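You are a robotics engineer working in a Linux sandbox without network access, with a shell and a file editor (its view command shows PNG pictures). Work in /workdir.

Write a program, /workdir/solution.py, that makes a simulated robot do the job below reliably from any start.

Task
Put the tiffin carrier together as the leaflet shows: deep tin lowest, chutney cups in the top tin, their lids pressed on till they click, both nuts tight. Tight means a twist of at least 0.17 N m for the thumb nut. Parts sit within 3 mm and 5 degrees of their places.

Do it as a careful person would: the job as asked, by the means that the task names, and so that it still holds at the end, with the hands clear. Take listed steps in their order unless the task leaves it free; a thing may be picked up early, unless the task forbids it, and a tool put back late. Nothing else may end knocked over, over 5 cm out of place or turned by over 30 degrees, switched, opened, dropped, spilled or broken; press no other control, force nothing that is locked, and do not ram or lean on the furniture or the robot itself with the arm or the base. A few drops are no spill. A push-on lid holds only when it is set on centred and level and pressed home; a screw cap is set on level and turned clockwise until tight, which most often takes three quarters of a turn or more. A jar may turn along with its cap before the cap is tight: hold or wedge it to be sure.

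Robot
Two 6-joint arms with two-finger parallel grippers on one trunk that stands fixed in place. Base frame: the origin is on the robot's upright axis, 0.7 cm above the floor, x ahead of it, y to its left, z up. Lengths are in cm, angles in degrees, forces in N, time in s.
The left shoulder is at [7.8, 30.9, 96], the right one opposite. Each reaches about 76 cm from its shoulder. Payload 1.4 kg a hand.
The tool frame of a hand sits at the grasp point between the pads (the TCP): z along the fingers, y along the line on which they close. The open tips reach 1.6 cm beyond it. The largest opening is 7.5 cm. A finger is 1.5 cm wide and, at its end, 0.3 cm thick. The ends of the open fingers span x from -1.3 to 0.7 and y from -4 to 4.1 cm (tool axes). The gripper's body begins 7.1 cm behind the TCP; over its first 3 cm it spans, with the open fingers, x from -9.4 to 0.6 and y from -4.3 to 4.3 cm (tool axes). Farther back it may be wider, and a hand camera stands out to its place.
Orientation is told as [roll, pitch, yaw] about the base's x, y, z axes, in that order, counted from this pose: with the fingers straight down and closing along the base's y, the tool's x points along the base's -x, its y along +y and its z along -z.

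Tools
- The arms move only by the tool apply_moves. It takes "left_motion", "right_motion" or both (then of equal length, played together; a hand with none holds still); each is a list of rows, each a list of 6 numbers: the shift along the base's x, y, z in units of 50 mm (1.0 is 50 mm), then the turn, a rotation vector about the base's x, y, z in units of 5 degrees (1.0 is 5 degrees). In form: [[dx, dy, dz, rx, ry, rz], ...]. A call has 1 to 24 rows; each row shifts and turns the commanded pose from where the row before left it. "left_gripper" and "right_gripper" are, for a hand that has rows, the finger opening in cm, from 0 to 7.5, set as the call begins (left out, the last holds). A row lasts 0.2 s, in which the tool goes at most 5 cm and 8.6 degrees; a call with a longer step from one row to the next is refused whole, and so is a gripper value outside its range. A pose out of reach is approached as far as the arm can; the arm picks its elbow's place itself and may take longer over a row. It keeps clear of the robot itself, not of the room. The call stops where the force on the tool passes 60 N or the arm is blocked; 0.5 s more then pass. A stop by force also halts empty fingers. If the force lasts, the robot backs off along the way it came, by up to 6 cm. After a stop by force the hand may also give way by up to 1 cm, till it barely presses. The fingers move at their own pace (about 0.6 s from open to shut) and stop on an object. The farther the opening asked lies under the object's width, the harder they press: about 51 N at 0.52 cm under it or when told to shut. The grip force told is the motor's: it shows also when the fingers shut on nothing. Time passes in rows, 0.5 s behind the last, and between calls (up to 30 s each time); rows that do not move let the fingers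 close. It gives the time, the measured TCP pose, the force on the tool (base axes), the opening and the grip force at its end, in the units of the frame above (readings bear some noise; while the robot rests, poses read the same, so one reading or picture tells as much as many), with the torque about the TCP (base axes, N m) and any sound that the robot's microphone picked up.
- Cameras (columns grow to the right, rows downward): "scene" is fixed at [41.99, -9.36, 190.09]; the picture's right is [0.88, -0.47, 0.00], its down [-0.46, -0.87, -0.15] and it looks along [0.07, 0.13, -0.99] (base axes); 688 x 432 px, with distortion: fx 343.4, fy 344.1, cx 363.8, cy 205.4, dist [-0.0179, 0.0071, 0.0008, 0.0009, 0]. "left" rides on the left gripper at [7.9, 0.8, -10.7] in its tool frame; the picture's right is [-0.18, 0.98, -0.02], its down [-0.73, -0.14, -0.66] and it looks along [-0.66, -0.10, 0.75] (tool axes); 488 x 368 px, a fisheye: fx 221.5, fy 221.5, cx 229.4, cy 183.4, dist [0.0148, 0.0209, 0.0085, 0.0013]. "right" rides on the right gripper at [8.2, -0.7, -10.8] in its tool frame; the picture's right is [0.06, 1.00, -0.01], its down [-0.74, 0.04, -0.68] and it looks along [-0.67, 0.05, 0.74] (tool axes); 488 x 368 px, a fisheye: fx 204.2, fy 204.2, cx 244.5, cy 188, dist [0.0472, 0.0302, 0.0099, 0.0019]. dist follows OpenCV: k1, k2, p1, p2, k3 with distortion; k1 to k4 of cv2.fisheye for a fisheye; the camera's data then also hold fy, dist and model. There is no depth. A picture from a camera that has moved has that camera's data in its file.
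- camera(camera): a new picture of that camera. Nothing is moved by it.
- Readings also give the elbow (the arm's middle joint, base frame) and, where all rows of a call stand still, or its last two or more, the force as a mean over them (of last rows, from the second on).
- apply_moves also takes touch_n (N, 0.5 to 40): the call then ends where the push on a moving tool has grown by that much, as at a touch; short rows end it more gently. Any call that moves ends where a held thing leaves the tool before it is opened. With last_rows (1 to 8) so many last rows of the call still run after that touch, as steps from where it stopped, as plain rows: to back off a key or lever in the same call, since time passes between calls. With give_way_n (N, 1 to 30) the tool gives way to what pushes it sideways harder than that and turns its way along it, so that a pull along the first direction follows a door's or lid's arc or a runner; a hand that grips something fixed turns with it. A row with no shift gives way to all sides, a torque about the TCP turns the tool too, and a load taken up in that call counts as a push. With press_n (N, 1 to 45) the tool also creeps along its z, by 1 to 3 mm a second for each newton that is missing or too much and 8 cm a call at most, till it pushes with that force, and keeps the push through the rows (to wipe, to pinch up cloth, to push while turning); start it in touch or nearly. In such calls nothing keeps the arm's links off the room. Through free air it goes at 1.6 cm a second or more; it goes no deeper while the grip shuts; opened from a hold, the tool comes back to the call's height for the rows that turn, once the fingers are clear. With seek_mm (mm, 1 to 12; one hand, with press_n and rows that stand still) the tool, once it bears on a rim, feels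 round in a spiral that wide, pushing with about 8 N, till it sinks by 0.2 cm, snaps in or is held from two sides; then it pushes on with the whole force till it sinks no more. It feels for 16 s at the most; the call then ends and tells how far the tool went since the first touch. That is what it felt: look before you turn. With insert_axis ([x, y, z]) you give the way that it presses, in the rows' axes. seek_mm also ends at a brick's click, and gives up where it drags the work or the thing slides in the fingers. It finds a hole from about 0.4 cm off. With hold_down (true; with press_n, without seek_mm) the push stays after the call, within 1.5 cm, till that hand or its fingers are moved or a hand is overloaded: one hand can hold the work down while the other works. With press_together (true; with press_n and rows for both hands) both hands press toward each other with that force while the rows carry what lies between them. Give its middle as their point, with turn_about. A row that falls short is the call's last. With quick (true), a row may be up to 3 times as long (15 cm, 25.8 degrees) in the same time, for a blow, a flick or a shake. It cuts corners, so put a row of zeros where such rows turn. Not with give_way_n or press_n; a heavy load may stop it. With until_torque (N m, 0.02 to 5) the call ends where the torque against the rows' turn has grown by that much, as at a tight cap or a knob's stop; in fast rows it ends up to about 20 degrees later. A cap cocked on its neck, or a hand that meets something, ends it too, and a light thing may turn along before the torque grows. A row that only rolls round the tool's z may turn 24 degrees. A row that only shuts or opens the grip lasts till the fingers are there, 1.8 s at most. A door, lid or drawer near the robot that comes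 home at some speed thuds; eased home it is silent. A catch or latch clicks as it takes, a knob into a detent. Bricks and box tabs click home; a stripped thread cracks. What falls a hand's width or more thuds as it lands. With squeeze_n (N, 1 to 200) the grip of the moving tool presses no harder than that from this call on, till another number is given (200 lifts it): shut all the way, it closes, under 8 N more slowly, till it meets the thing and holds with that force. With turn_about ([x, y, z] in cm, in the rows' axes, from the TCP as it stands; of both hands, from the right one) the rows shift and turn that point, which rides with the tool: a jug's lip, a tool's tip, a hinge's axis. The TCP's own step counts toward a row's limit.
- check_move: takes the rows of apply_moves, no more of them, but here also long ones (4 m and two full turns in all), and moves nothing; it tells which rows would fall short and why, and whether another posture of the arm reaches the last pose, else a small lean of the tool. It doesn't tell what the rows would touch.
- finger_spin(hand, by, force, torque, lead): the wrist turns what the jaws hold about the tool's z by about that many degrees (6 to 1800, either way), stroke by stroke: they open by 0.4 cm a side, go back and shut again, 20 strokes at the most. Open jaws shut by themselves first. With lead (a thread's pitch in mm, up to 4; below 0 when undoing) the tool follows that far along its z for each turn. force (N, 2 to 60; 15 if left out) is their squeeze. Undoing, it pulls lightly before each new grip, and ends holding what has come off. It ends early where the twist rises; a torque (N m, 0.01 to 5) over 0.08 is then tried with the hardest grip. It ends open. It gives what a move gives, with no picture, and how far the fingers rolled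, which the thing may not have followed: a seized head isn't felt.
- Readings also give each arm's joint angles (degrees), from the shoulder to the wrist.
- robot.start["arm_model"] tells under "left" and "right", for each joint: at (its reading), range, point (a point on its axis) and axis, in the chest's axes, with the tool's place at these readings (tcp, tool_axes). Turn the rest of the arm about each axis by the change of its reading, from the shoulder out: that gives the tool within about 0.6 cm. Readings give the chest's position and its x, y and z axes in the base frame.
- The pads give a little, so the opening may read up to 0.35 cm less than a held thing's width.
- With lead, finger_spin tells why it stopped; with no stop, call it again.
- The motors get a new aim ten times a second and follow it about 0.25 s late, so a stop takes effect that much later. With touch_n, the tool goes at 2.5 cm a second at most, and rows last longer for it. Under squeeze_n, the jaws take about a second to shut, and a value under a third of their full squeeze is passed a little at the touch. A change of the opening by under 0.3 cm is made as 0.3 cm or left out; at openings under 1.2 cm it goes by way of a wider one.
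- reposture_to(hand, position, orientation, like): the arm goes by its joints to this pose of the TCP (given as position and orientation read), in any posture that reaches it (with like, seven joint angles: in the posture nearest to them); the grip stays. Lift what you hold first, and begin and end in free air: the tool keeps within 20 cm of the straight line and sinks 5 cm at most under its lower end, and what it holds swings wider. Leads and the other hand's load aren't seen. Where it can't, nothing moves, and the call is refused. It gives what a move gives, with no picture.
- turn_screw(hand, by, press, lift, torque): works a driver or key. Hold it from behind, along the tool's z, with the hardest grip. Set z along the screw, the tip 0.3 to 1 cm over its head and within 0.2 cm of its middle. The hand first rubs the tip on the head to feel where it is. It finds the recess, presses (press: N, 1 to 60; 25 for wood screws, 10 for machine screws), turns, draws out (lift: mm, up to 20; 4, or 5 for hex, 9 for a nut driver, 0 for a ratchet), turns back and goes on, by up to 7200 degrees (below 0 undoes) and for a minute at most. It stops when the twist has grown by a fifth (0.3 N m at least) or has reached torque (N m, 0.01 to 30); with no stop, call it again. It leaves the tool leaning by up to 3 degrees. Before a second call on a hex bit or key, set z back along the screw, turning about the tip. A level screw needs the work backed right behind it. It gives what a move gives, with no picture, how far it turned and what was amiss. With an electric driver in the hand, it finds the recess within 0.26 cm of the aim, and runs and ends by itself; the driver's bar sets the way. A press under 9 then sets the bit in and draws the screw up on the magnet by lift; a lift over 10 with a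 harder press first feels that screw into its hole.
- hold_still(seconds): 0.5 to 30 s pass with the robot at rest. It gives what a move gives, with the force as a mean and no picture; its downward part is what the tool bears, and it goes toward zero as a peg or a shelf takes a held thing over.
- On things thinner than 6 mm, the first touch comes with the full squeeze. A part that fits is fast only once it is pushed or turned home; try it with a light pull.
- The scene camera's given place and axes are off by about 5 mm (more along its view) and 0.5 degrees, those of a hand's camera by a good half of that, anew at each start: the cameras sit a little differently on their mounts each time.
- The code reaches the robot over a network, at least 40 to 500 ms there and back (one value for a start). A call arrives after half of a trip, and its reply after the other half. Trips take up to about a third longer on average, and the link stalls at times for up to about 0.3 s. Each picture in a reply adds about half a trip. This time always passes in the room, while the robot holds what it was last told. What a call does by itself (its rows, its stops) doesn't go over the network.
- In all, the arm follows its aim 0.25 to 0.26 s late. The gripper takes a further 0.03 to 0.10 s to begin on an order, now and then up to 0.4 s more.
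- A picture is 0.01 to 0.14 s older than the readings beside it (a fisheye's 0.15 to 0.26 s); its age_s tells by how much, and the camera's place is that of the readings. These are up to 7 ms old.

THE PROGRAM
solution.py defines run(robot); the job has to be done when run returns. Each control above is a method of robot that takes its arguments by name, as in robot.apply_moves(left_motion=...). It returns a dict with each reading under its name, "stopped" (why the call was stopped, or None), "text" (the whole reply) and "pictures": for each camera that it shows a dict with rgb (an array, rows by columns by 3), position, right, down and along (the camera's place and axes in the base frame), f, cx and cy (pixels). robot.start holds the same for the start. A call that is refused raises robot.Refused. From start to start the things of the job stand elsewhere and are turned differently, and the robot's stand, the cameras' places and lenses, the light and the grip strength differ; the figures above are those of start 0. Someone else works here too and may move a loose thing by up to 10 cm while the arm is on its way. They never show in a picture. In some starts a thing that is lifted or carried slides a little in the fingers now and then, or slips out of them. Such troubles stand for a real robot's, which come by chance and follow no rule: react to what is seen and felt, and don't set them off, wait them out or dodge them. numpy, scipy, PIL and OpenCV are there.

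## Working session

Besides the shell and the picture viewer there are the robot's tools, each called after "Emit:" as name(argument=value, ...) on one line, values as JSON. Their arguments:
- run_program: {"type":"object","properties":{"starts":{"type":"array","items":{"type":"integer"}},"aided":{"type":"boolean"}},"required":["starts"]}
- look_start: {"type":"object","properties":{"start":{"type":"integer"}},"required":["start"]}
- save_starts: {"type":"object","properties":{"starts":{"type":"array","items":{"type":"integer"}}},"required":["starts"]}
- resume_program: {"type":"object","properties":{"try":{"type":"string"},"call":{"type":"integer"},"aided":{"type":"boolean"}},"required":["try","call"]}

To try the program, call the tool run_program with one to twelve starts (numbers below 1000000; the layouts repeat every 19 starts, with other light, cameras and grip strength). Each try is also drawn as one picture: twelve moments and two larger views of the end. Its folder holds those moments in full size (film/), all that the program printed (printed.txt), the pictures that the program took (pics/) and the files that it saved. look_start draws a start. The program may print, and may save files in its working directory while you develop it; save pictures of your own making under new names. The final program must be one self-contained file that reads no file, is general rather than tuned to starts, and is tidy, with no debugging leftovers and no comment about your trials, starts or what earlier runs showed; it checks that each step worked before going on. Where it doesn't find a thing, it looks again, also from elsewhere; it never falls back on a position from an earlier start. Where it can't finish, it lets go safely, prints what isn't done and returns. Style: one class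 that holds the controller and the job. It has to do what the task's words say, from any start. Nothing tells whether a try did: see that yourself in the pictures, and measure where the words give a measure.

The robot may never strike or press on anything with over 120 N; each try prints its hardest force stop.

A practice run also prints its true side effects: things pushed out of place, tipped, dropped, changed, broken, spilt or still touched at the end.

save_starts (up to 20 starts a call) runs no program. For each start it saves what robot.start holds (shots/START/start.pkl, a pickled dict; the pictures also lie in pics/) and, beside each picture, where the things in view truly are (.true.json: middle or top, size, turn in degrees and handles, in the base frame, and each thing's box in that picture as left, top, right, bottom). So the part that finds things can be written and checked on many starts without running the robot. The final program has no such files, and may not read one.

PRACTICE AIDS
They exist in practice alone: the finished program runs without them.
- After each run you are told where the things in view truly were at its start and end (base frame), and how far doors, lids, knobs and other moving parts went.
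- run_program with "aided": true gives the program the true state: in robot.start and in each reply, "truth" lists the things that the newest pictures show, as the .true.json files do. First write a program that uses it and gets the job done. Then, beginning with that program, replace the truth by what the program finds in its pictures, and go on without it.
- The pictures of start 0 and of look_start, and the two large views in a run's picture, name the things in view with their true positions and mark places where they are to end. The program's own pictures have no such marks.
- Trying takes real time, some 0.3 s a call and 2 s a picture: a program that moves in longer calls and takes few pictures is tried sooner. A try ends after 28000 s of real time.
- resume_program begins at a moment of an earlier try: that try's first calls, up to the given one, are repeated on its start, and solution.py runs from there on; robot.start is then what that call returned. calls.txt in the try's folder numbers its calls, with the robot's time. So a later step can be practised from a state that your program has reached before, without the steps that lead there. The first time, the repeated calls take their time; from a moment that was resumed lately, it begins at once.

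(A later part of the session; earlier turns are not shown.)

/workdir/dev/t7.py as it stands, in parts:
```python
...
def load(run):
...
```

```bash
cd /workdir && cat src/e_motion.py src/f_grasp.py src/g_survey.py src/h_handle.py
```

```text
    # ------------------------------------------------------------ moving

    def read_arm(self, arm, reply):
        angles = np.array(reply[arm.name + '_joint angles'])[arm.turning]
        # What the arm's error model leaves out changes as the arm moves.
        kept = math.exp(-norm(angles - arm.angles) / 40)
        self.mean[arm.drift] *= kept
        self.covariance[arm.drift] *= kept
        self.covariance[:, arm.drift] *= kept
        self.covariance[arm.drift, arm.drift] += (1 - kept ** 2) * DRIFT ** 2
        rotation = Rotation.from_euler('xyz', reply[arm.name + '_orientation'], degrees=True).as_matrix()
        arm.angles, arm.reading = angles, pose(reply[arm.name + '_position'], rotation @ FINGERS_DOWN)
        arm.width, arm.grip = reply[arm.name + '_width'], reply[arm.name + '_grip_force']
        arm.force, arm.moment = np.array(reply[arm.name + '_ft_force']), np.array(reply[arm.name + '_moment'])

    def reading_for(self, arm, tool):
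        """What the arm reads when its tool truly has this pose."""
        reading = tool
        for _ in range(2):
            reading = reading @ inverse(self.true_tool(arm, joint_angles(arm, reading)[0], reading)[0]) @ tool
        return reading

    def spare(self, arm, tool):
        """How many degrees the tightest joint has to spare at this true pose of the tool."""
        foot = pose(arm.shoulder)
        angles, stretch = joint_angles(arm, foot @ nudge(-self.mean[arm.foot_error]) @ inverse(foot) @ tool)
        angles = angles - self.mean[arm.joint_error[:6]]
        return min(stretch, np.min(angles - arm.limits[:, 0]), np.min(arm.limits[:, 1] - angles))

    def send(self, arm, aims, pace=4.5, rest=0, **options):
        """Leads the commanded pose through the aims, by at most `pace` cm a row, and rests some rows."""
        rows = []
        for aim in aims:
            step = gap(arm.aim, aim)
            count = max(1, math.ceil(max(norm(step[:3]) / pace, norm(step[3:]) / DEG / min(8, 4 * pace))))
            rows += [list(np.r_[step[:3], step[3:] / DEG] / 5 / count)] * count
            arm.aim = aim
        self.rested = not aims and not options
        rows += [[0.0] * 6] * rest
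        for first in range(0, len(rows), 24):
            reply = self.robot.apply_moves(**{arm.name + '_motion': rows[first:first + 24]}, **options)
            for each in self.arms:
                self.read_arm(each, reply)
            if reply['stopped'] or 'out of reach' in reply['text']:
                arm.aim = arm.reading
                raise Trouble(f'the {arm.name} arm was stopped: {reply["stopped"] or "out of reach"}')
        return reply

    def set_fingers(self, arm, opening, squeeze=200):
        arm.opening = opening
        self.send(arm, [], rest=1, squeeze_n=squeeze, **{arm.name + '_gripper': opening})

    def surface(self, arm, width, spacing=0.5):
        key = round(width, 1), spacing
        if key not in arm.surfaces:
            blocks = hand_blocks(key[0], arm.mount)
            arm.surfaces[key] = np.vstack([block_surface(block, spacing * (1 if k < 6 else 1.8))
                                           for k, block in enumerate(blocks)])
        return arm.surfaces[key]

    def obstacles(self, ignore=()):
        return [obstacle(self.where(part), self.scale * SOLIDS[part.kind]) for part in self.parts if part not in ignore]

    def surroundings(self, arm):
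        """All that a moving arm has to keep clear of: the parts, the table and the other arm."""
        other = self.other(arm)
        elbow, wrist = forward(other, other.angles)[1][2:4]
        along = unit(wrist - elbow)
        forearm = pose(elbow, turn(unit(np.cross(UP, along)) * math.acos(along[2])))
        return self.obstacles([arm.load]) + [
            obstacle(np.eye(4), np.array([(0, 0, 0, 200, self.table - 9, self.table + BOARD)])),
            obstacle(self.where(other), hand_tubes(other.width, other.mount)),
            obstacle(forearm, np.array([(0, 0, 0, 5.0, -4, other.lower)]))]

    def ground(self, points):
        """The height of the table or of a board under each point."""
        cells = (points[..., :2] - GRID[0, 0, :2]) / CELL
        return self.table + BOARD * (lookup(self.wood, cells[..., ::-1]) > 0)

    def clearance(self, points, obstacles, enough=3.0):
        """How far the points keep from the obstacles, as far as that is less than enough."""
        low, high = points.min(0), points.max(0)
        for to_part, tubes, centre, radius in obstacles:
            if norm(centre - centre.clip(low, high)) < radius + enough:
                near = points[norm(points - centre) < radius + enough]
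                if len(near):
                    enough = min(enough, distance_to(carry(to_part, near), tubes).min())
        return enough

    def body(self, arm, spacing=0.5):
        """Points on the hand and on what it holds, in the tool's axes."""
        points = self.surface(arm, max(arm.width, arm.opening), spacing)
        if arm.load:
            points = np.vstack([points, carry(arm.load.local, self.scale * skin(SOLIDS[arm.load.kind]))])
        return points

    def within_reach(self, arm, tool):
        """The pose, drawn in toward the shoulder as far as the arm needs."""
        for _ in range(40):
            if self.spare(arm, tool) > 2.5:
                return tool
            tool = shifted(tool, 0.5 * unit((arm.foot - tool[:3, 3]) * [1, 1, 0]))
        return None

    def route(self, arm, target, height):
        """Poses that rise to a height, poses that swing over by the joints, and poses that sink to the target."""
        start = self.where(arm)
        rise, sink = ([end] + [self.within_reach(arm, shifted(end, (z - end[2, 3]) * UP))
                               for z in np.arange(height, end[2, 3] + 0.1, -1.5)[::-1]] for end in (start, target))
        if any(step is None for step in rise + sink):
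            return None
        first, last = rise[-1], sink[-1]
        ends = [joint_angles(arm, end)[0] for end in (first, last)]
        swing = []
        count = 2 + int(max(norm(gap(first, last)[:3]) / 1.5, np.abs(ends[1] - ends[0]).max() / 3))
        for share in np.linspace(0, 1, count)[1:-1]:
            step = forward(arm, ends[0] + share * (ends[1] - ends[0]))[0]
            step[2, 3] = first[2, 3] + share * (last[2, 3] - first[2, 3])
            swing.append(self.within_reach(arm, step))
        return None if any(step is None for step in swing) else (rise, [first] + swing + [last], sink[::-1])

    def travel(self, arm, target, margin=2.5):
        """Moves the hand and its load to the target on the lowest path that keeps clear of everything."""
        obstacles, points, start = self.surroundings(arm), self.body(arm, 0.8), self.where(arm)
        if norm(gap(start, target) * [1, 1, 1, 20, 20, 20]) < 1.5:
            return

        def clear(steps, needed):
            return all(self.clearance(carry(step, points), obstacles, needed) >= needed for step in steps)

        least = 0.6 * min(self.clearance(carry(end, points), obstacles) for end in (start, target))
        for height in np.arange(min(start[2, 3], target[2, 3]), self.table + 36, 1.5):
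            legs = self.route(arm, target, height)
            if legs and clear(legs[1], margin) and clear(legs[0] + legs[2], least):
                path = [step for leg in legs if len(leg) > 1 for step in leg[2:-1:2] + 2 * leg[-1:]]
                path = path[:-1] or [target]
                self.send(arm, [self.reading_for(arm, step) for step in path])
                return
        raise Trouble(f'the {arm.name} arm finds no free path')

    def glide(self, arm, target, pace=1.0, rest=0):
        """Moves straight to a pose nearby, keeping the command's present lead on the tool."""
        self.send(arm, [advanced(arm.aim, gap(self.where(arm), target))], pace, rest)

    def relax(self, arm):
        """Takes the strain off the arm."""
        self.send(arm, [arm.reading])

    def lower(self, arm, touch, depth, spots, within):
        """Steps down to the pose where a touch may come and on by `depth`, or until the hand bears on something.
        It passes that pose only with the spots, given in the tool's axes, in line. Returns the depth reached."""
        least_lag, waits = math.inf, 0
        for _ in range(90):
            tool = self.where(arm)
            height, lag = tool[2, 3] - touch[2, 3], arm.reading[2, 3] - arm.aim[2, 3]
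            least_lag = min(least_lag, lag)
            if height < 0.05 - depth or lag > least_lag + 1.25:
                break
            step = 0.45 * gap(tool, touch) * (lag < least_lag + 0.85)
            miss = norm((carry(tool, spots) - carry(touch, spots))[:, :2]).max()
            wait = step.any() and -0.1 < height and miss > within * (1 + waits / 8) + 0.1 * max(0, height - 0.5)
            waits += wait
            step[2] = 0 if wait else -np.clip(0.35 * height, 0.2, 0.9 if lag < least_lag + 0.7 else 0.3)
            self.send(arm, [advanced(arm.aim, step)])
        return -height

    def park(self, arm):
        self.travel(arm, hand_pose([22, -50 * arm.mirror, 100], -40 * arm.mirror, 0))

    def watch(self, arm, spots, avoid=()):
        """Brings a free hand's camera close to the spots, clear of the other hand at the poses to avoid."""
        other, middle = self.other(arm), np.mean(spots, 0)
        screens = [obstacle(tool, hand_tubes(3, other.mount)) for tool in avoid]
        obstacles = self.surroundings(arm) + screens
        self.set_fingers(arm, 7.5)
        points, own = self.body(arm, 1.2), hand_tubes(arm.width, arm.mount)[:-2]
        radial, options = bearing(middle - arm.foot), []
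        for around, aside, tilt, dip, distance in itertools.product(
                (-45, -20, 0, 20, 45), (-35, 0, 35), (0, 15, 30, 45), (25, 40, 55), (16, 19, 22, 26, 30, 35)):
            tool = hand_pose([0, 0, 0], radial + around + aside, tilt)
            eye = middle + distance * (math.sin(dip * DEG) * UP - math.cos(dip * DEG) * heading(radial + around))
            tool = shifted(tool, eye - carry(tool, arm.mount[:3, 3]))
            sights = unit(carry(inverse(tool @ arm.mount), spots))
            if sights[:, 2].min() > 0.5 and sights[:, 1].min() > -0.6:
                options.append((distance + 0.05 * abs(around) + 0.03 * abs(aside) + 0.1 * abs(dip - 40), eye, tool))
        best = None
        for cost, eye, tool in sorted(options, key=lambda option: option[0]):
            if best and cost > best[0]:
                break
            if self.spare(arm, tool) > 5 and self.clearance(carry(tool, points), obstacles) >= 3:
                unseen = hidden(carry(inverse(tool), spots), arm.mount[:3, 3], own)
                for to_tool, tubes, _, _ in screens:
                    unseen |= hidden(carry(to_tool, spots), carry(to_tool, eye), tubes)
                cost += 25 * unseen.mean()
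                if best is None or cost < best[0]:
                    best = cost, tool
        if best is None:
            raise Trouble(f'the {arm.name} hand finds no place to look from')
        self.travel(arm, best[1])

    # ------------------------------------------------------------ grasping

    def grasps(self, kind):
        """The ways to hold a part: the tool's pose in the part's axes, and the opening to come with."""
        scale, top = self.scale, self.scale * HEIGHT[kind]

        def grasp(tip, azimuth, tilt, opening, lean=0.0):
            tool = hand_pose(tip, azimuth, tilt, lean) @ pose(-FINGERTIP)
            return Record(tool=tool, opening=opening, cost=(tilt / 40) ** 2 + (lean / 30) ** 2)

        tilts = (0, 10, 18, 25, 31, 37, 43, 49, 55)
        if kind in TINS:
            return [grasp(5.72 * scale * heading(around) + (top - 1.7) * UP - (0.5 - tilt / 70) * heading(around + side),
                          around + side, tilt, 2.0)
                    for around in range(0, 360, 10) if abs(wrapped(around, 180)) > 25
                    for side in (90, -90) for tilt in tilts]
        if kind == 'frame':
            return [grasp(scale * np.array([x, 0, 12.5]) + 0.7 * heading(azimuth), azimuth, tilt, 3.5)
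                    for x in (SPAN, -SPAN) for azimuth in (-110, -90, -70, 70, 90, 110) for tilt in tilts[3:]]
        if kind == 'handle':
            return [grasp([0, 0, (HANDLE.bar_level - 1.2) * scale] + 1.2 * math.tan(lean * DEG) * heading(azimuth + 90),
                          azimuth, tilt, 4.0, lean)
                    for azimuth in (0, 180) for tilt in (-15,) + tilts[:-1] for lean in range(-40, 41, 10)]
        depth, opening = {'tiffin lid': (1.3, 4.0), 'cup': (0.9, 5.4), 'cup lid': (0.68, 5.8), 'nut': (0.9, 4.0)}[kind]
        return [grasp((top - depth + tilt / 300) * UP, azimuth, tilt, opening)
                for azimuth in range(0, 360, 15) for tilt in tilts]

    def ease(self, arm, tool, opening, obstacles, rise):
        """What it costs to bring the hand to a pose from `rise` above it; infinite if it cannot be done."""
        spare = min(self.spare(arm, tool), self.spare(arm, shifted(tool, rise * UP)))
        if spare < 3:
            return math.inf
        points = carry(tool, self.surface(arm, opening))
        room = self.clearance(points, obstacles, 1.5)
        low = points[points[:, 2] < self.table + BOARD]
        scrape = np.max(self.ground(low) - low[:, 2], initial=0)
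        return math.inf if room < 0.25 else 4 / spare + 0.8 / room + 5 * max(0.0, scrape - 0.2)

    def choose_grasp(self, part, place, goals, rise):
        """The best arm, grasp and goal to take a part from a place straight to one of the goals, or None."""
        obstacles, best = self.obstacles([part]), None
        for arm in self.arms:
            known = {}

            def ease(tool, opening, rise):
                key = (rise, *np.round(tool[:3].ravel(), 2))
                if key not in known:
                    known[key] = self.ease(arm, tool, opening, obstacles, rise)
                return known[key]

            for grasp in sorted(self.grasps(part.kind), key=lambda grasp: grasp.cost):
                if best and grasp.cost + 1.1 > best.cost:
                    break
                cost = grasp.cost + ease(place @ grasp.tool, grasp.opening, 5)
                for goal in goals if cost < math.inf else ():
                    total = cost + ease(goal @ grasp.tool, grasp.opening - 0.5, rise)
                    if total < (best.cost if best else math.inf):
                        best = Record(arm=arm, grasp=grasp, goal=goal, cost=total)
        return best

    # ------------------------------------------------------------ surveying

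    def survey_views(self):
        """Pictures of the whole table, from above and from several places of each hand."""
        for arm in self.arms:
            self.set_fingers(arm, 7.5)
            self.park(arm)
        views = [self.take_picture()]
        for arm in self.arms:
            side = -arm.mirror
            for x, y, azimuth, tilt in ((36, 38, 10, 5), (54, 28, 0, 20), (50, 6, -25, 20), (38, 12, -15, 5)):
                self.travel(arm, hand_pose([x, side * y, self.table + 24], side * azimuth, tilt))
                views.append(self.take_picture(arm))
                self.fit_fingers(views[-1])
            self.park(arm)
        return views

    def map_ground(self, views):
        """Tells the boards from the bare table by their colour: wood is redder, the table greener."""
        self.table = self.where(self.frame)[2, 3]
        votes, weights = np.zeros((2, *GRID.shape[:2]))
        for view in views:
            to_camera, covered = inverse(self.locate_camera(view)[0]), np.zeros(view.lit.shape, np.uint8)
            for part in self.parts:
                for piece in SOLIDS[part.kind]:
                    cover(view, covered, carry(to_camera @ self.where(part), 1.05 * self.scale * skin([piece])))
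            points = carry(to_camera, GRID + (self.table + BOARD / 2) * UP)
            pixels = project(view, points)
            red, green, _ = np.moveaxis(sample(view.smooth, pixels), -1, 0)
            weight = lookup(view.lit & np.isinf(view.depth) & (covered == 0), pixels) * (points[..., 2] > 0)
            weight = weight * (view.focal[0] / norm(points)) ** 3
            votes += weight * np.clip(25 * (red - green) / (red + green + 20), -1, 1)
            weights += weight
        self.wood = votes / (weights + 1)

    # ------------------------------------------------------------ picking up and putting down

    def rest_level(self, part):
        """Takes a part that seems nearly level to be so; one that leans on a board's edge leans more."""
        place = self.where(part)
        if slant(place) < (2.5 if RADIUS[part.kind] > 5 else 6):
            self.assume(part, None, level(place[:3, 3], bearing(place[:3, 0])), spreads(9, 9, 0.3, 90))

    def approach(self, part, goals, rise):
        """Brings a hand over a part and looks at it there, anew if it has been moved. Returns the plan."""
        for _ in range(4):
            self.rest_level(part)
            place = self.where(part)
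            plan = self.choose_grasp(part, place, goals, rise)
            if plan is None:
                return None
            self.park(self.other(plan.arm))
            self.set_fingers(plan.arm, plan.grasp.opening)
            self.travel(plan.arm, shifted(place @ plan.grasp.tool, 6 * UP))
            if not self.follow(part, self.look([plan.arm], but=part), SLID if part is self.frame else STIRRED):
                self.find_again(part)
            elif norm(gap(place, self.where(part)) * [1, 1, 1, 8, 8, 8]) < 1.2:
                return plan
        raise Trouble(f'the {part.kind} is not where it seemed to be')

    def pick(self, part, plan):
        """Takes up the part under the hand, and finds how it sits in the fingers."""
        arm, tool = plan.arm, plan.grasp.tool
        self.lower(arm, shifted(self.where(part) @ tool, 3 * UP), 0, [FINGERTIP], 0.5)
        self.follow(part, self.look([arm], but=part), SLID[:2] if part is self.frame else STIRRED[:2])
        self.rest_level(part)
        self.lower(arm, shifted(self.where(part) @ tool, 1.2 * UP), 0, [FINGERTIP], 0.25)
        if self.lower(arm, self.where(part) @ tool, 0, [FINGERTIP], 0.15) < -0.45:
            raise Trouble(f'the fingers do not get down around the {part.kind}')
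        width, squeeze = GRIPS[part.kind]
        self.set_fingers(arm, 0, squeeze)
        if abs(arm.width - width * self.scale) > 0.2 + 0.12 * width:
            raise Trouble(f'the fingers missed the {part.kind}')
        part.home = self.where(part)
        self.attach(part, arm)
        arm.load = part
        self.glide(arm, shifted(self.where(arm), 4 * UP), rest=1)
        self.loosen(part, spreads(0.15, 0.1, 1.5, 2))
        self.check_load(arm, self.look([arm]))

    def check_load(self, arm, views):
        if not self.follow(arm.load, views, STIRRED):
            raise Trouble(f'the {arm.load.kind} is not seen in the {arm.name} hand')

    def holding_pose(self, arm, place, above=0.0):
        """The tool's pose that puts the load at or above a place."""
        return shifted(place @ inverse(arm.load.local), above * UP)

    def choose_goal(self, arm, goals, rise):
        """The goal that suits the load best as it now sits in the fingers."""
        obstacles = self.obstacles([arm.load])
        costs = [self.ease(arm, self.holding_pose(arm, goal), arm.width + 1.0, obstacles, rise) for goal in goals]
        return goals[np.argmin(costs)] if min(costs) < math.inf else None

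    def release(self, arm, parent):
        """Lets go of the load where it rests, and draws the fingers up from it."""
        part = arm.load
        self.relax(arm)
        self.attach(part, parent)
        arm.load = None
        self.set_fingers(arm, min(7.5, arm.width + 1.2))
        self.glide(arm, shifted(self.where(arm), 3.5 * UP), 0.6, rest=1)
        self.loosen(part, spreads(0.12, 0.25, 1.5, 1))

    def set_down(self, arm, place):
        """Puts the load on the table or on a board."""
        part = arm.load
        self.travel(arm, self.holding_pose(arm, place, 4))
        self.check_load(arm, self.look([arm]))
        self.lower(arm, self.holding_pose(arm, place), 1.5, [part.local[:3, 3]], 0.3)
        self.release(arm, None)
        self.follow(part, self.look([arm], but=part), STIRRED)
        self.rest_level(part)

    # ------------------------------------------------------------ fitting parts on

    def check_carrier(self, views):
        if not self.follow(self.frame, views, SLID):
            raise Trouble('the carrier is not where it was')

    def check_both(self, arm):
        """Looks at the load and at the carrier with both hands' cameras."""
        views = self.look([arm, self.other(arm)])
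        self.check_load(arm, views)
        self.check_carrier(views)

    def seat_error(self, part, seat):
        """How far the part's worst point is from its seat on the carrier: sideways and upward."""
        marks = self.scale * MARKS[part.kind]
        errors = carry(inverse(self.where(self.frame)) @ self.where(part), marks) - carry(seat, marks)
        return norm(errors[:, :2]).max(), errors[:, 2].max()

    def insert(self, arm, seat, entry, hover, within):
        """Lowers the load toward its seat on the carrier, through the opening that it meets `entry` above it.
        Where it lands on the opening's edge it is lifted, looked at again and tried anew."""
        part = arm.load

        def above(height):
            return self.holding_pose(arm, self.where(self.frame) @ seat, height)

        def spots():
            return carry(part.local, self.scale * MARKS[part.kind])

        self.travel(arm, above(hover))
        self.watch(self.other(arm), carry(above(entry), spots()), [above(hover), above(entry), above(0)])
        self.check_both(arm)
        for attempt in range(10):
            self.lower(arm, above(entry + 1.1), 0, spots(), 0.2)
            self.check_both(arm)
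            aside = 0.04 * math.sqrt(max(0, attempt - 1)) * heading(137.5 * attempt)
            self.lower(arm, shifted(above(entry), aside), 1.3, spots(), within)
            self.check_both(arm)
            across, up = self.seat_error(part, seat)
            if across < 0.3 and up < max(0.5 * entry, entry - 0.6):
                break
            self.glide(arm, shifted(self.where(arm), (entry + 2.4 - up) * UP), 0.5)
        else:
            raise Trouble(f'the {part.kind} does not go into its place')
        if entry > 1.5:
            self.lower(arm, above(0), 1.2, spots(), 0.3)
```

```bash
cd /workdir && cat dev/tail.py dev/x7.py dev/replay.py dev/show.py dev/build.sh dev/ed.py dev/mont.py
```

```text
# ================================================================= development only
import pickle, time, os, traceback
np.set_printoptions(precision=2, suppress=True, linewidth=170)
KIND = {'tiffin frame': 'frame', 'deep tiffin tin': 'deep tin', 'shallow tiffin tin': 'shallow tin', 'top tiffin tin': 'top tin',
        'tiffin lid': 'tiffin lid', 'tiffin handle': 'handle', 'chutney cup': 'cup', 'cup lid': 'cup lid', 'thumb nut': 'nut'}


class Proxy:
    def __init__(s, robot):
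        s._r = robot; s.start = robot.start; s.Refused = getattr(robot, 'Refused', Exception); s.log = [('start', {}, robot.start)]; s.truth = robot.start.get('truth')

    def __getattr__(s, name):
        def call(**kw):
            rep = getattr(s._r, name)(**kw)
            s.log.append((name, kw, rep))
            odd = [l for l in rep['text'].split('\n') if not l.startswith(('left', 'right', 'chest', 'time_s', 'truth'))] if name != 'camera' else []
            if odd or rep.get('stopped'): print('[%d]  !!' % (len(s.log) - 1), rep.get('stopped'), ' | '.join(odd)[:400])
            if 'truth' in rep: s.truth = rep['truth']
            return rep
        return call


def overlay(self, view, sc=2):
    im = cv2.resize(view.rgb, None, fx=sc, fy=sc, interpolation=cv2.INTER_CUBIC)
    for k, f in getattr(view, 'fits', {}).items():
        if not f: continue
        for p, a in zip(f.pixels, f.agreement):
            c = tuple(np.round((p + .5) * sc - .5).astype(int).tolist())
            cv2.circle(im, c, 1, (0, 0, 255) if a > .4 else (255, 0, 0), -1)
        c = np.round(f.pixels.mean(0) * sc).astype(int).tolist()
        cv2.putText(im, '%.2f/%d' % (f.share, f.surprise), tuple(c), 0, .45, (255, 0, 255), 1)
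    e = cv2.morphologyEx(np.isfinite(view.depth).astype(np.uint8), cv2.MORPH_GRADIENT, np.ones((2, 2)))
    im[cv2.resize(e, None, fx=sc, fy=sc, interpolation=cv2.INTER_NEAREST) > 0] = (255, 255, 0)
    return im


class Dev(TiffinAssembler):
    save_overlays = True

    def say(self, *a):
        print('[%d]' % (len(self.robot.log) - 1), *a)

    def take_picture(self, arm=None):
        v = TiffinAssembler.take_picture(self, arm); v.i = len(self.robot.log) - 1; v.fits = {}
        self.flush(); self.pending = getattr(self, 'pending', []) + [v]
        return v

    def flush(self, keep=12):
        p = getattr(self, 'pending', [])
        while len(p) > keep:
            v = p.pop(0)
            if self.save_overlays: cv2.imwrite('ov_%04d.jpg' % v.i, overlay(self, v)[..., ::-1], [1, 85])

    def match(self, view, part):
        f = TiffinAssembler.match(self, view, part)
        if hasattr(view, 'fits'):
            o = view.fits.get(part.key)
            if not o or (f and f.share > o.share): view.fits[part.key] = f
        return f

    def study(self, views, parts):
        r = TiffinAssembler.study(self, views, parts); self.shares = getattr(self, 'shares', []) + [round(float(r), 2)]
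        return r

    def follow(self, part, views, slacks):
        self.shares = []; a = self.where(part); r = TiffinAssembler.follow(self, part, views, slacks); e = gap(a, self.where(part))
        self.say('    follow', part.kind, self.shares, 'moved', e[:3], (e[3:] / DEG).round(1), '' if r else 'FAILED')
        return r

    def lower(self, arm, touch, depth, spots, within):
        n = len(self.robot.log); r = TiffinAssembler.lower(self, arm, touch, depth, spots, within)
        self.say('    lower %.2f of %.2f in %d calls' % (r, depth, len(self.robot.log) - n), 'miss', (carry(self.where(arm), spots) - carry(touch, spots))[:, :2].ravel(), 'lag', gap(arm.aim, arm.reading)[:3])
        return r

    def seat_error(self, part, seat):
        r = TiffinAssembler.seat_error(self, part, seat); self.say('  seat error', part.kind, np.array(r), 'z/s %.2f' % ((inverse(self.where(self.frame)) @ self.where(part))[2, 3] / self.scale)); self.report([part, self.frame]); return r

    def set_fingers(self, arm, opening, *a, **k):
        TiffinAssembler.set_fingers(self, arm, opening, *a, **k)
        if opening == 0: self.say('  shut', arm.width, arm.grip)

    def choose_grasp(self, part, *a, **k):
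        t = time.time(); p = TiffinAssembler.choose_grasp(self, part, *a, **k)
        self.say('plan', part.kind, p and '%s cost %.1f tilt %d' % (p.arm.name, p.cost, 180 - slant(p.grasp.tool)), '%.1fs' % (time.time() - t)); return p

    def from_truth(self):
        for t in self.robot.truth:
            if t['name'] not in KIND: continue
            k = KIND[t['name']]
            z = t['centre'][2] - HEIGHT[k] / 2
            small = k in ('cup', 'cup lid', 'nut')
            p = self.add_part(k, level([*t['centre'][:2], z], t['yaw']), spreads(.3, .3, 5 if small or t['tilt'] else .15 if k == 'frame' else 1, 0 if small else 2))
            if k == 'frame': self.frame = p

    def find(self, kind):
        return [p for p in self.parts if p.kind == kind]

    def report(self, parts=None):
        for p in parts or self.parts:
            T = self.where(p); c = carry(T, [0, 0, HEIGHT[p.kind] * self.scale / 2])
            ts = [t for t in self.robot.truth if KIND.get(t['name']) == p.kind]
            if not ts: continue
            t = min(ts, key=lambda t: norm(c - t['centre']))
            self.say('%-11s' % p.kind, 'true', t['centre'], t['yaw'], t['tilt'], 'err', c - t['centre'], 'yaw %.1f tilt %.1f' % (wrapped(bearing(T[:3, 0]) - t['yaw'], 180), slant(T)))


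def main(robot, body):
    """prints go to out.txt, only a short tail is shown"""
    import io, contextlib
    r = Proxy(robot); buf = io.StringIO(); t = time.time()
    with contextlib.redirect_stdout(buf):
        d = Dev(r)
        try: body(d)
        except Exception: traceback.print_exc(file=buf)
        d.flush(0); d.say('real %.0f s, cpu %.0f s' % (time.time() - t, time.process_time()))
    open('out.txt', 'w').write(buf.getvalue()); print(buf.getvalue()[-400:])
    pickle.dump(r.log, open('log.pkl', 'wb'))


def start(d):
    d.from_truth(); d.table = d.where(d.frame)[2, 3]
    for a in d.arms: d.fit_fingers(d.take_picture(a))
    views = d.survey_views()
    d.study(views, d.parts); d.study(views, d.parts); d.map_ground(views); d.report(); d.say('scale', d.scale)
    cv2.imwrite('wood.png', (128 + 127 * d.wood[::-1, ::-1]).astype(np.uint8))


def fetch(d, part, seats, rise):
    plan = d.approach(part, [d.where(d.frame) @ s for s in seats], rise)
    d.pick(part, plan); d.report([part])
    goal = d.choose_goal(plan.arm, [d.where(d.frame) @ s for s in seats], rise)
    return plan.arm, inverse(d.where(d.frame)) @ goal


def thread(d, kind, z):
    part = d.find(kind)[0]; s = d.scale
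    arm, seat = fetch(d, part, [level([0, 0, z * s], y) for y in (0, 180)], 17.5 - z)
    d.insert(arm, seat, (16 - z - MARKS[kind][0, 2] + .2) * s, (16 - z) * s + 2.2, .07)
    d.seat_error(part, seat)
    d.release(arm, d.frame); d.check_carrier(d.look(d.arms)); d.seat_error(part, seat)
    return part.local[2, 3] / d.scale


def body(d):
    start(d)
    if d.where(d.frame)[0, 3] > 58:
        goal = shifted(d.where(d.frame), [9, 0, 0]); plan = d.approach(d.frame, [goal], 4); d.pick(d.frame, plan); d.report([d.frame])
        d.set_down(plan.arm, goal); d.report([d.frame]); d.park(plan.arm); return
    z = .95
    for kind in TINS: z = thread(d, kind, z) + HEIGHT[kind] - .35
    top = d.find('top tin')[0]; s = d.scale
    for place, cup in zip(seat_places(), d.find('cup')):
        arm, seat = fetch(d, cup, [top.local @ level(s * (place + TIN.floor * UP), y) for y in range(0, 360, 15)], 6.5)
        d.insert(arm, seat, .42, 6.3, .08)
        d.release(arm, d.frame); d.check_carrier(d.look(d.arms)); d.seat_error(cup, seat)
    for cup, lid in zip(d.find('cup'), d.find('cup lid')):
        arm, seat = fetch(d, lid, [level(carry(cup.local, s * (HEIGHT['cup'] + .2) * UP), y) for y in range(0, 360, 15)], 4)
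        try: d.insert(arm, seat, 0, 3.0, .08)
        except Trouble as e: d.say(e)
        d.release(arm, d.frame); d.check_carrier(d.look(d.arms)); d.seat_error(lid, seat)
        break


def run(robot):
    main(robot, body)
"""replays a logged run through the present estimator: python3 replay.py RUN experiment"""
import sys
from lib import *
class End(Exception): pass
class Log:
    def __init__(s, run):
        s.L = pickle.load(open(f'/workdir/runs/{run}/log.pkl', 'rb')); s.start = s.L[0][2]; s.truth = s.start.get('truth'); s.log = [0]; s.d = None
    def until(s, test):
        while True:
            if len(s.log) >= len(s.L): raise End()
            n, kw, rep = s.L[len(s.log)]; s.log.append(0)
            if 'truth' in rep: s.truth = rep['truth']
            if 'left_position' in rep:
                for a in s.d.arms: s.d.read_arm(a, rep)
            if test(n, kw): return rep
    def camera(s, camera): return s.until(lambda n, kw: n == 'camera' and kw['camera'] == camera)
class Rep(Dev):
    save_overlays = False
    def __init__(s, run):
        r = Log(run); Dev.__init__(s, r); r.d = s; s.views = {}
    def send(s, *a, **k): pass
    def travel(s, *a, **k): pass
    def lower(s, *a, **k): return 0
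    def watch(s, arm, *a, **k): pass
    def set_fingers(s, arm, opening, *a, **k):
        arm.opening = opening
        if opening == 0 or arm.width < 7 and opening < 7.5 and s.robot.L[len(s.robot.log)][0] != 'camera' and arm.grip > 3: s.robot.until(lambda n, kw: arm.name + '_gripper' in kw and (kw[arm.name + '_gripper'] == 0) == (opening == 0))
    def take_picture(s, arm=None):
        v = Dev.take_picture(s, arm); s.views[v.i] = v; return v
def play(run, exp, stop=None):
    g = dict(globals()); exec(open(f'/workdir/dev/{exp}.py').read(), g); d = Rep(run)
    if stop: d.robot.L = d.robot.L[:stop + 1]
    try: g['body'](d)
    except End: pass
    except Exception: traceback.print_exc()
    return d
if __name__ == '__main__':
    d = play(sys.argv[1], sys.argv[2], int(sys.argv[3]))
    import vis0
    if sys.argv[4:]: vis0.save('/workdir/v/a.png', [cv2.resize(overlay(d, d.views[int(k)]), None, fx=.8, fy=.8, interpolation=cv2.INTER_AREA) for k in sys.argv[4:]], 2)
    for a in d.arms: print(a.name, 'joint', d.mean[a.joint_error][:6], 'foot', d.mean[a.foot_error] * [1, 1, 1, 57, 57, 57], 'mount', d.mean[a.mount_error] * [1, 1, 1, 57, 57, 57], 'tool', d.mean[a.tool_error] * [1, 1, 1, 57, 57, 57])
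import pickle,numpy as np,sys
np.set_printoptions(precision=2,suppress=True,linewidth=170)
run,arm,a,b=sys.argv[1],sys.argv[2],int(sys.argv[3]),int(sys.argv[4])
L=pickle.load(open(f'/workdir/runs/{run}/log.pkl','rb'))
p=np.array(L[0][2][arm+'_position'])
for i,(n,kw,rep) in enumerate(L[:b+1]):
    if arm+'_motion' in kw: p=p+np.array(kw[arm+'_motion'])[:,:3].sum(0)*5
    if i>=a:
        if n=='camera':
            for c,q in rep['pictures'].items(): print(i,'camera',c,q['position'],q.get('age_s'))
        else: print(i,rep['time_s'],np.array(rep[arm+'_position']),'lag',np.array(rep[arm+'_position'])-p,np.array(rep[arm+'_orientation']),np.array(rep[arm+'_ft_force']),np.array(rep[arm+'_moment']),rep[arm+'_width'])
#!/bin/bash
# usage: build.sh [experiment file]  -> solution.py ; lib.py is always the dev library
cd /workdir
cat src/[a-y]_*.py dev/tail.py > dev/lib.py
if [ -n "$1" ]; then cat dev/lib.py "$1" > solution.py; else cat src/[a-z]_*.py > solution.py; fi
def sub(path, old, new, count=1):
    path='/workdir/'+path; s=open(path).read()
    assert s.count(old)>=1, (path, old)
    open(path,'w').write(s.replace(old,new) if count==0 else s.replace(old,new,count))
def between(path, a, b, new):
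    path='/workdir/'+path; s=open(path).read(); i=s.index(a); j=s.index(b,i+1) if b else len(s)
    open(path,'w').write(s[:i]+new+s[j:])
import sys
from PIL import Image
def mont(files, out, cols=2, scale=1.5, crop=None):
    ims=[Image.open(f).convert('RGB') for f in files]
    if crop: ims=[i.crop(crop) for i in ims]
    ims=[i.resize((int(i.width*scale),int(i.height*scale)),Image.BICUBIC) for i in ims]
    w=max(i.width for i in ims);h=max(i.height for i in ims)
    W=Image.new('RGB',(w*cols,h*((len(ims)+cols-1)//cols)))
    for k,i in enumerate(ims): W.paste(i,(w*(k%cols),h*(k//cols)))
    W.save(out)
if __name__=='__main__':
    out,cols,scale=sys.argv[1],int(sys.argv[2]),float(sys.argv[3])
    a=sys.argv[4:];crop=None
    if ',' in a[0]: crop=tuple(map(int,a[0].split(',')));a=a[1:]
    mont(a,out,cols,scale,crop)
```

View /workdir/start0/pics/000_scene.png

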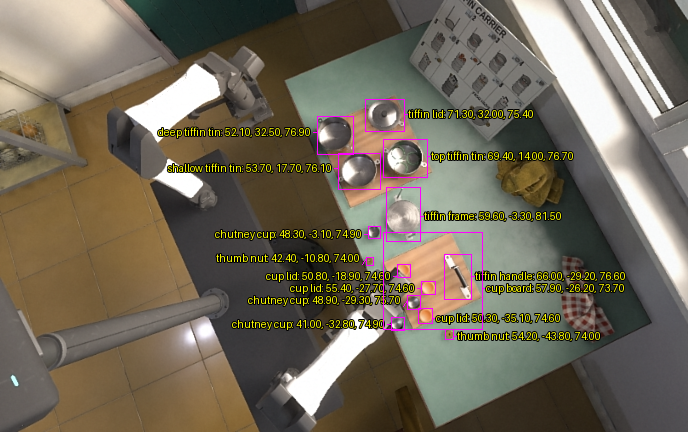

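```bash
cd /workdir && cat dev/t17.py dev/t18.py; cd dev; python3 - <<'E'
import json,glob
for s in range(19):
    T=json.load(open(glob.glob(f'/workdir/shots/{s}/pics/*scene.true.json')[0]))
    T=T['things'] if isinstance(T,dict) and 'things' in T else T
    if s==0: print(T[0] if isinstance(T,list) else list(T)[:5])
    f=[t for t in T if t['name']=='tiffin frame'][0]
    print(s,f['centre'],f['yaw'],[(t['name'],t['centre'][:2],t['yaw'],t['size']) for t in T if 'board' in t['name']], len(T))
E
```

```text
from lib import *
import glob,json,sys
class Fake:
    def __init__(s,k):
        s.start=pickle.load(open(f'/workdir/shots/{k}/start.pkl','rb')); s.truth=json.load(open(glob.glob(f'/workdir/shots/{k}/pics/*scene*.true.json')[0]))['things']; s.log=[0]
if __name__=='__main__':
  for k in range(19):
    d=Dev(Fake(k)); d.from_truth(); out=[]; t=time.time(); F=d.where(d.frame); d.table=F[2,3]
    for kind,z in (('deep tin',.95),('shallow tin',6.2),('top tin',9.7)):
        part=d.find(kind)[0]; part.local=F@level([0,0,z])
    for kind,z in (('cup',10.4),('cup lid',12.9)):
        for seat,part in zip(seat_places(),d.find(kind)):
            p=d.choose_grasp(part,d.where(part),[F@level(seat+z*UP,y) for y in range(0,360,15)],17.5-z)
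            out.append(p and '%s%.1f/%d'%(p.arm.name[0],p.cost,180-slant(p.grasp.tool)))
            part.local=F@level(seat+z*UP)
    for kind,z in (('tiffin lid',14.4),('handle',15.2)):
        if not d.find(kind): continue
        part=d.find(kind)[0]
        p=d.choose_grasp(part,d.where(part),[F@level([0,0,z],y) for y in (0,180)],17.5-z)
        out.append(p and '%s%.1f/%d'%(p.arm.name[0],p.cost,180-slant(p.grasp.tool)))
        part.local=F@level([0,0,z])
    for x,part in zip((SPAN,-SPAN),d.find('nut')):
        p=d.choose_grasp(part,d.where(part),[F@level([x,0,15.9],y) for y in range(0,360,15)],3)
        out.append(p and '%s%.1f/%d'%(p.arm.name[0],p.cost,180-slant(p.grasp.tool)))
    print(k,F[:2,3].round(),*out,round(time.time()-t,1))
from t17 import *
import vis0
ims=[]
for k in (0,1,3,6,7,8,9,10,12,16,17,18):
    d=Dev(Fake(k)); d.from_truth(); v=open_view(d.robot.start['pictures']['scene']); F=d.where(d.frame)
    xs,ys=np.meshgrid(np.arange(88,25,-.25),np.arange(55,-58,-.25),indexing='ij')
    P=np.stack([xs,ys,0*xs+F[2,3]+.4],-1)
    im=sample(v.rgb,project(v,carry(inverse(v.given),P)))
    for y in (30.9,-30.9):
        for r in (45,50): cv2.circle(im,(int((55-y)*4),int((88-7.8)*4)),r*4,(255,0,255),1)
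    cv2.putText(im,str(k),(5,20),0,.7,(255,0,0),2)
    ims.append(im)
vis0.save('../v/a.png',ims,3)
{'name': 'tiffin frame', 'centre': [59.6, -3.3, 81.5], 'size': [16.2, 11.8, 16.2], 'yaw': -103.0, 'tilt': 0, 'foot_top_z': [73.3, 89.6], 'box': [386, 187, 420, 241]}
0 [59.6, -3.3, 81.5] -103.0 [('cup board', [57.9, -26.2], -94.0, [23.8, 25.2, 0.8])] 15
1 [59.0, -10.8, 81.7] -91.0 [('cup board', [54.5, -33.3], -99.0, [22.1, 25.6, 0.8]), ('tin board', [62.4, 15.1], -99.0, [31.4, 31.4, 0.9])] 16
2 [48.5, -3.9, 82.1] -106.0 [('cup board', [47.7, -27.9], -97.0, [21.7, 27.2, 0.8]), ('tin board', [54.4, 20.6], -97.0, [29.9, 29.9, 0.8])] 16
3 [52.5, 3.6, 81.6] -75.0 [('tin board', [48.2, 32.7], -81.0, [30.6, 30.6, 0.9])] 15
4 [48.8, -5.3, 81.9] -118.0 [('cup board', [49.9, -28.0], -95.0, [22.8, 24.1, 0.8]), ('tin board', [50.2, 28.2], -95.0, [28.0, 28.0, 0.8])] 16
5 [50.9, -5.3, 80.8] -85.0 [('tin board', [53.1, 22.1], -94.0, [29.8, 29.8, 0.8]), ('cup board', [49.1, -26.8], -94.0, [23.1, 26.9, 0.8])] 16
6 [56.9, 7.9, 80.9] -92.0 [('tin board', [54.2, 37.4], -94.0, [31.4, 31.4, 0.8])] 15
7 [55.0, -11.6, 82.0] -119.0 [('cup board', [48.3, -35.1], -104.0, [23.5, 27.7, 0.8]), ('tin board', [61.1, 14.2], -108.0, [32.0, 32.0, 0.8])] 16
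8 [55.0, -2.3, 81.1] -114.0 [('cup board', [49.0, -22.7], -102.0, [23.3, 24.9, 0.8]), ('tin board', [57.9, 25.5], -99.0, [32.1, 32.1, 0.8])] 16
9 [63.2, -1.7, 81.5] -80.0 [('cup board', [56.2, -24.5], -99.0, [21.7, 24.8, 0.8])] 15
10 [55.7, -0.4, 81.6] -103.0 [('cup board', [53.5, -24.0], -87.0, [22.4, 24.6, 0.8]), ('tin board', [52.8, 25.7], -90.0, [28.8, 28.8, 0.7])] 16
11 [55.4, -2.3, 81.6] -117.0 [] 14
12 [59.7, 4.0, 81.7] -81.0 [] 14
13 [50.9, 2.0, 81.1] -92.0 [('cup board', [47.4, -22.3], -102.0, [21.9, 27.5, 0.9]), ('tin board', [58.2, 26.8], -102.0, [28.4, 28.4, 0.8])] 16
14 [52.7, -3.6, 81.5] -72.0 [('cup board', [46.2, -27.0], -99.0, [20.5, 25.9, 0.8]), ('tin board', [54.2, 23.0], -95.0, [31.1, 31.1, 0.8])] 16
15 [50.8, -9.0, 81.8] -90.0 [('cup board', [45.3, -32.4], -103.0, [23.3, 27.6, 0.8]), ('tin board', [56.8, 15.3], -103.0, [28.6, 28.6, 0.8])] 16
16 [52.1, 15.7, 81.1] -86.0 [('tin board', [49.6, 43.0], -85.0, [30.4, 30.4, 0.8]), ('cup board', [53.7, -5.9], -85.0, [20.9, 28.0, 0.7])] 16
17 [60.0, 0.5, 82.4] -79.0 [('tin board', [54.6, 26.7], -89.0, [31.5, 31.5, 0.9]), ('cup board', [55.7, -21.6], -88.0, [20.7, 24.0, 0.7])] 16
18 [51.6, 7.6, 81.6] -89.0 [('cup board', [46.5, -15.1], -100.0, [21.6, 25.2, 0.8]), ('tin board', [55.5, 32.9], -99.0, [29.9, 29.9, 0.8])] 16
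```

```bash
cd /workdir && dev/build.sh && cd dev && python3 t18.py
```

```text
(no output)
```

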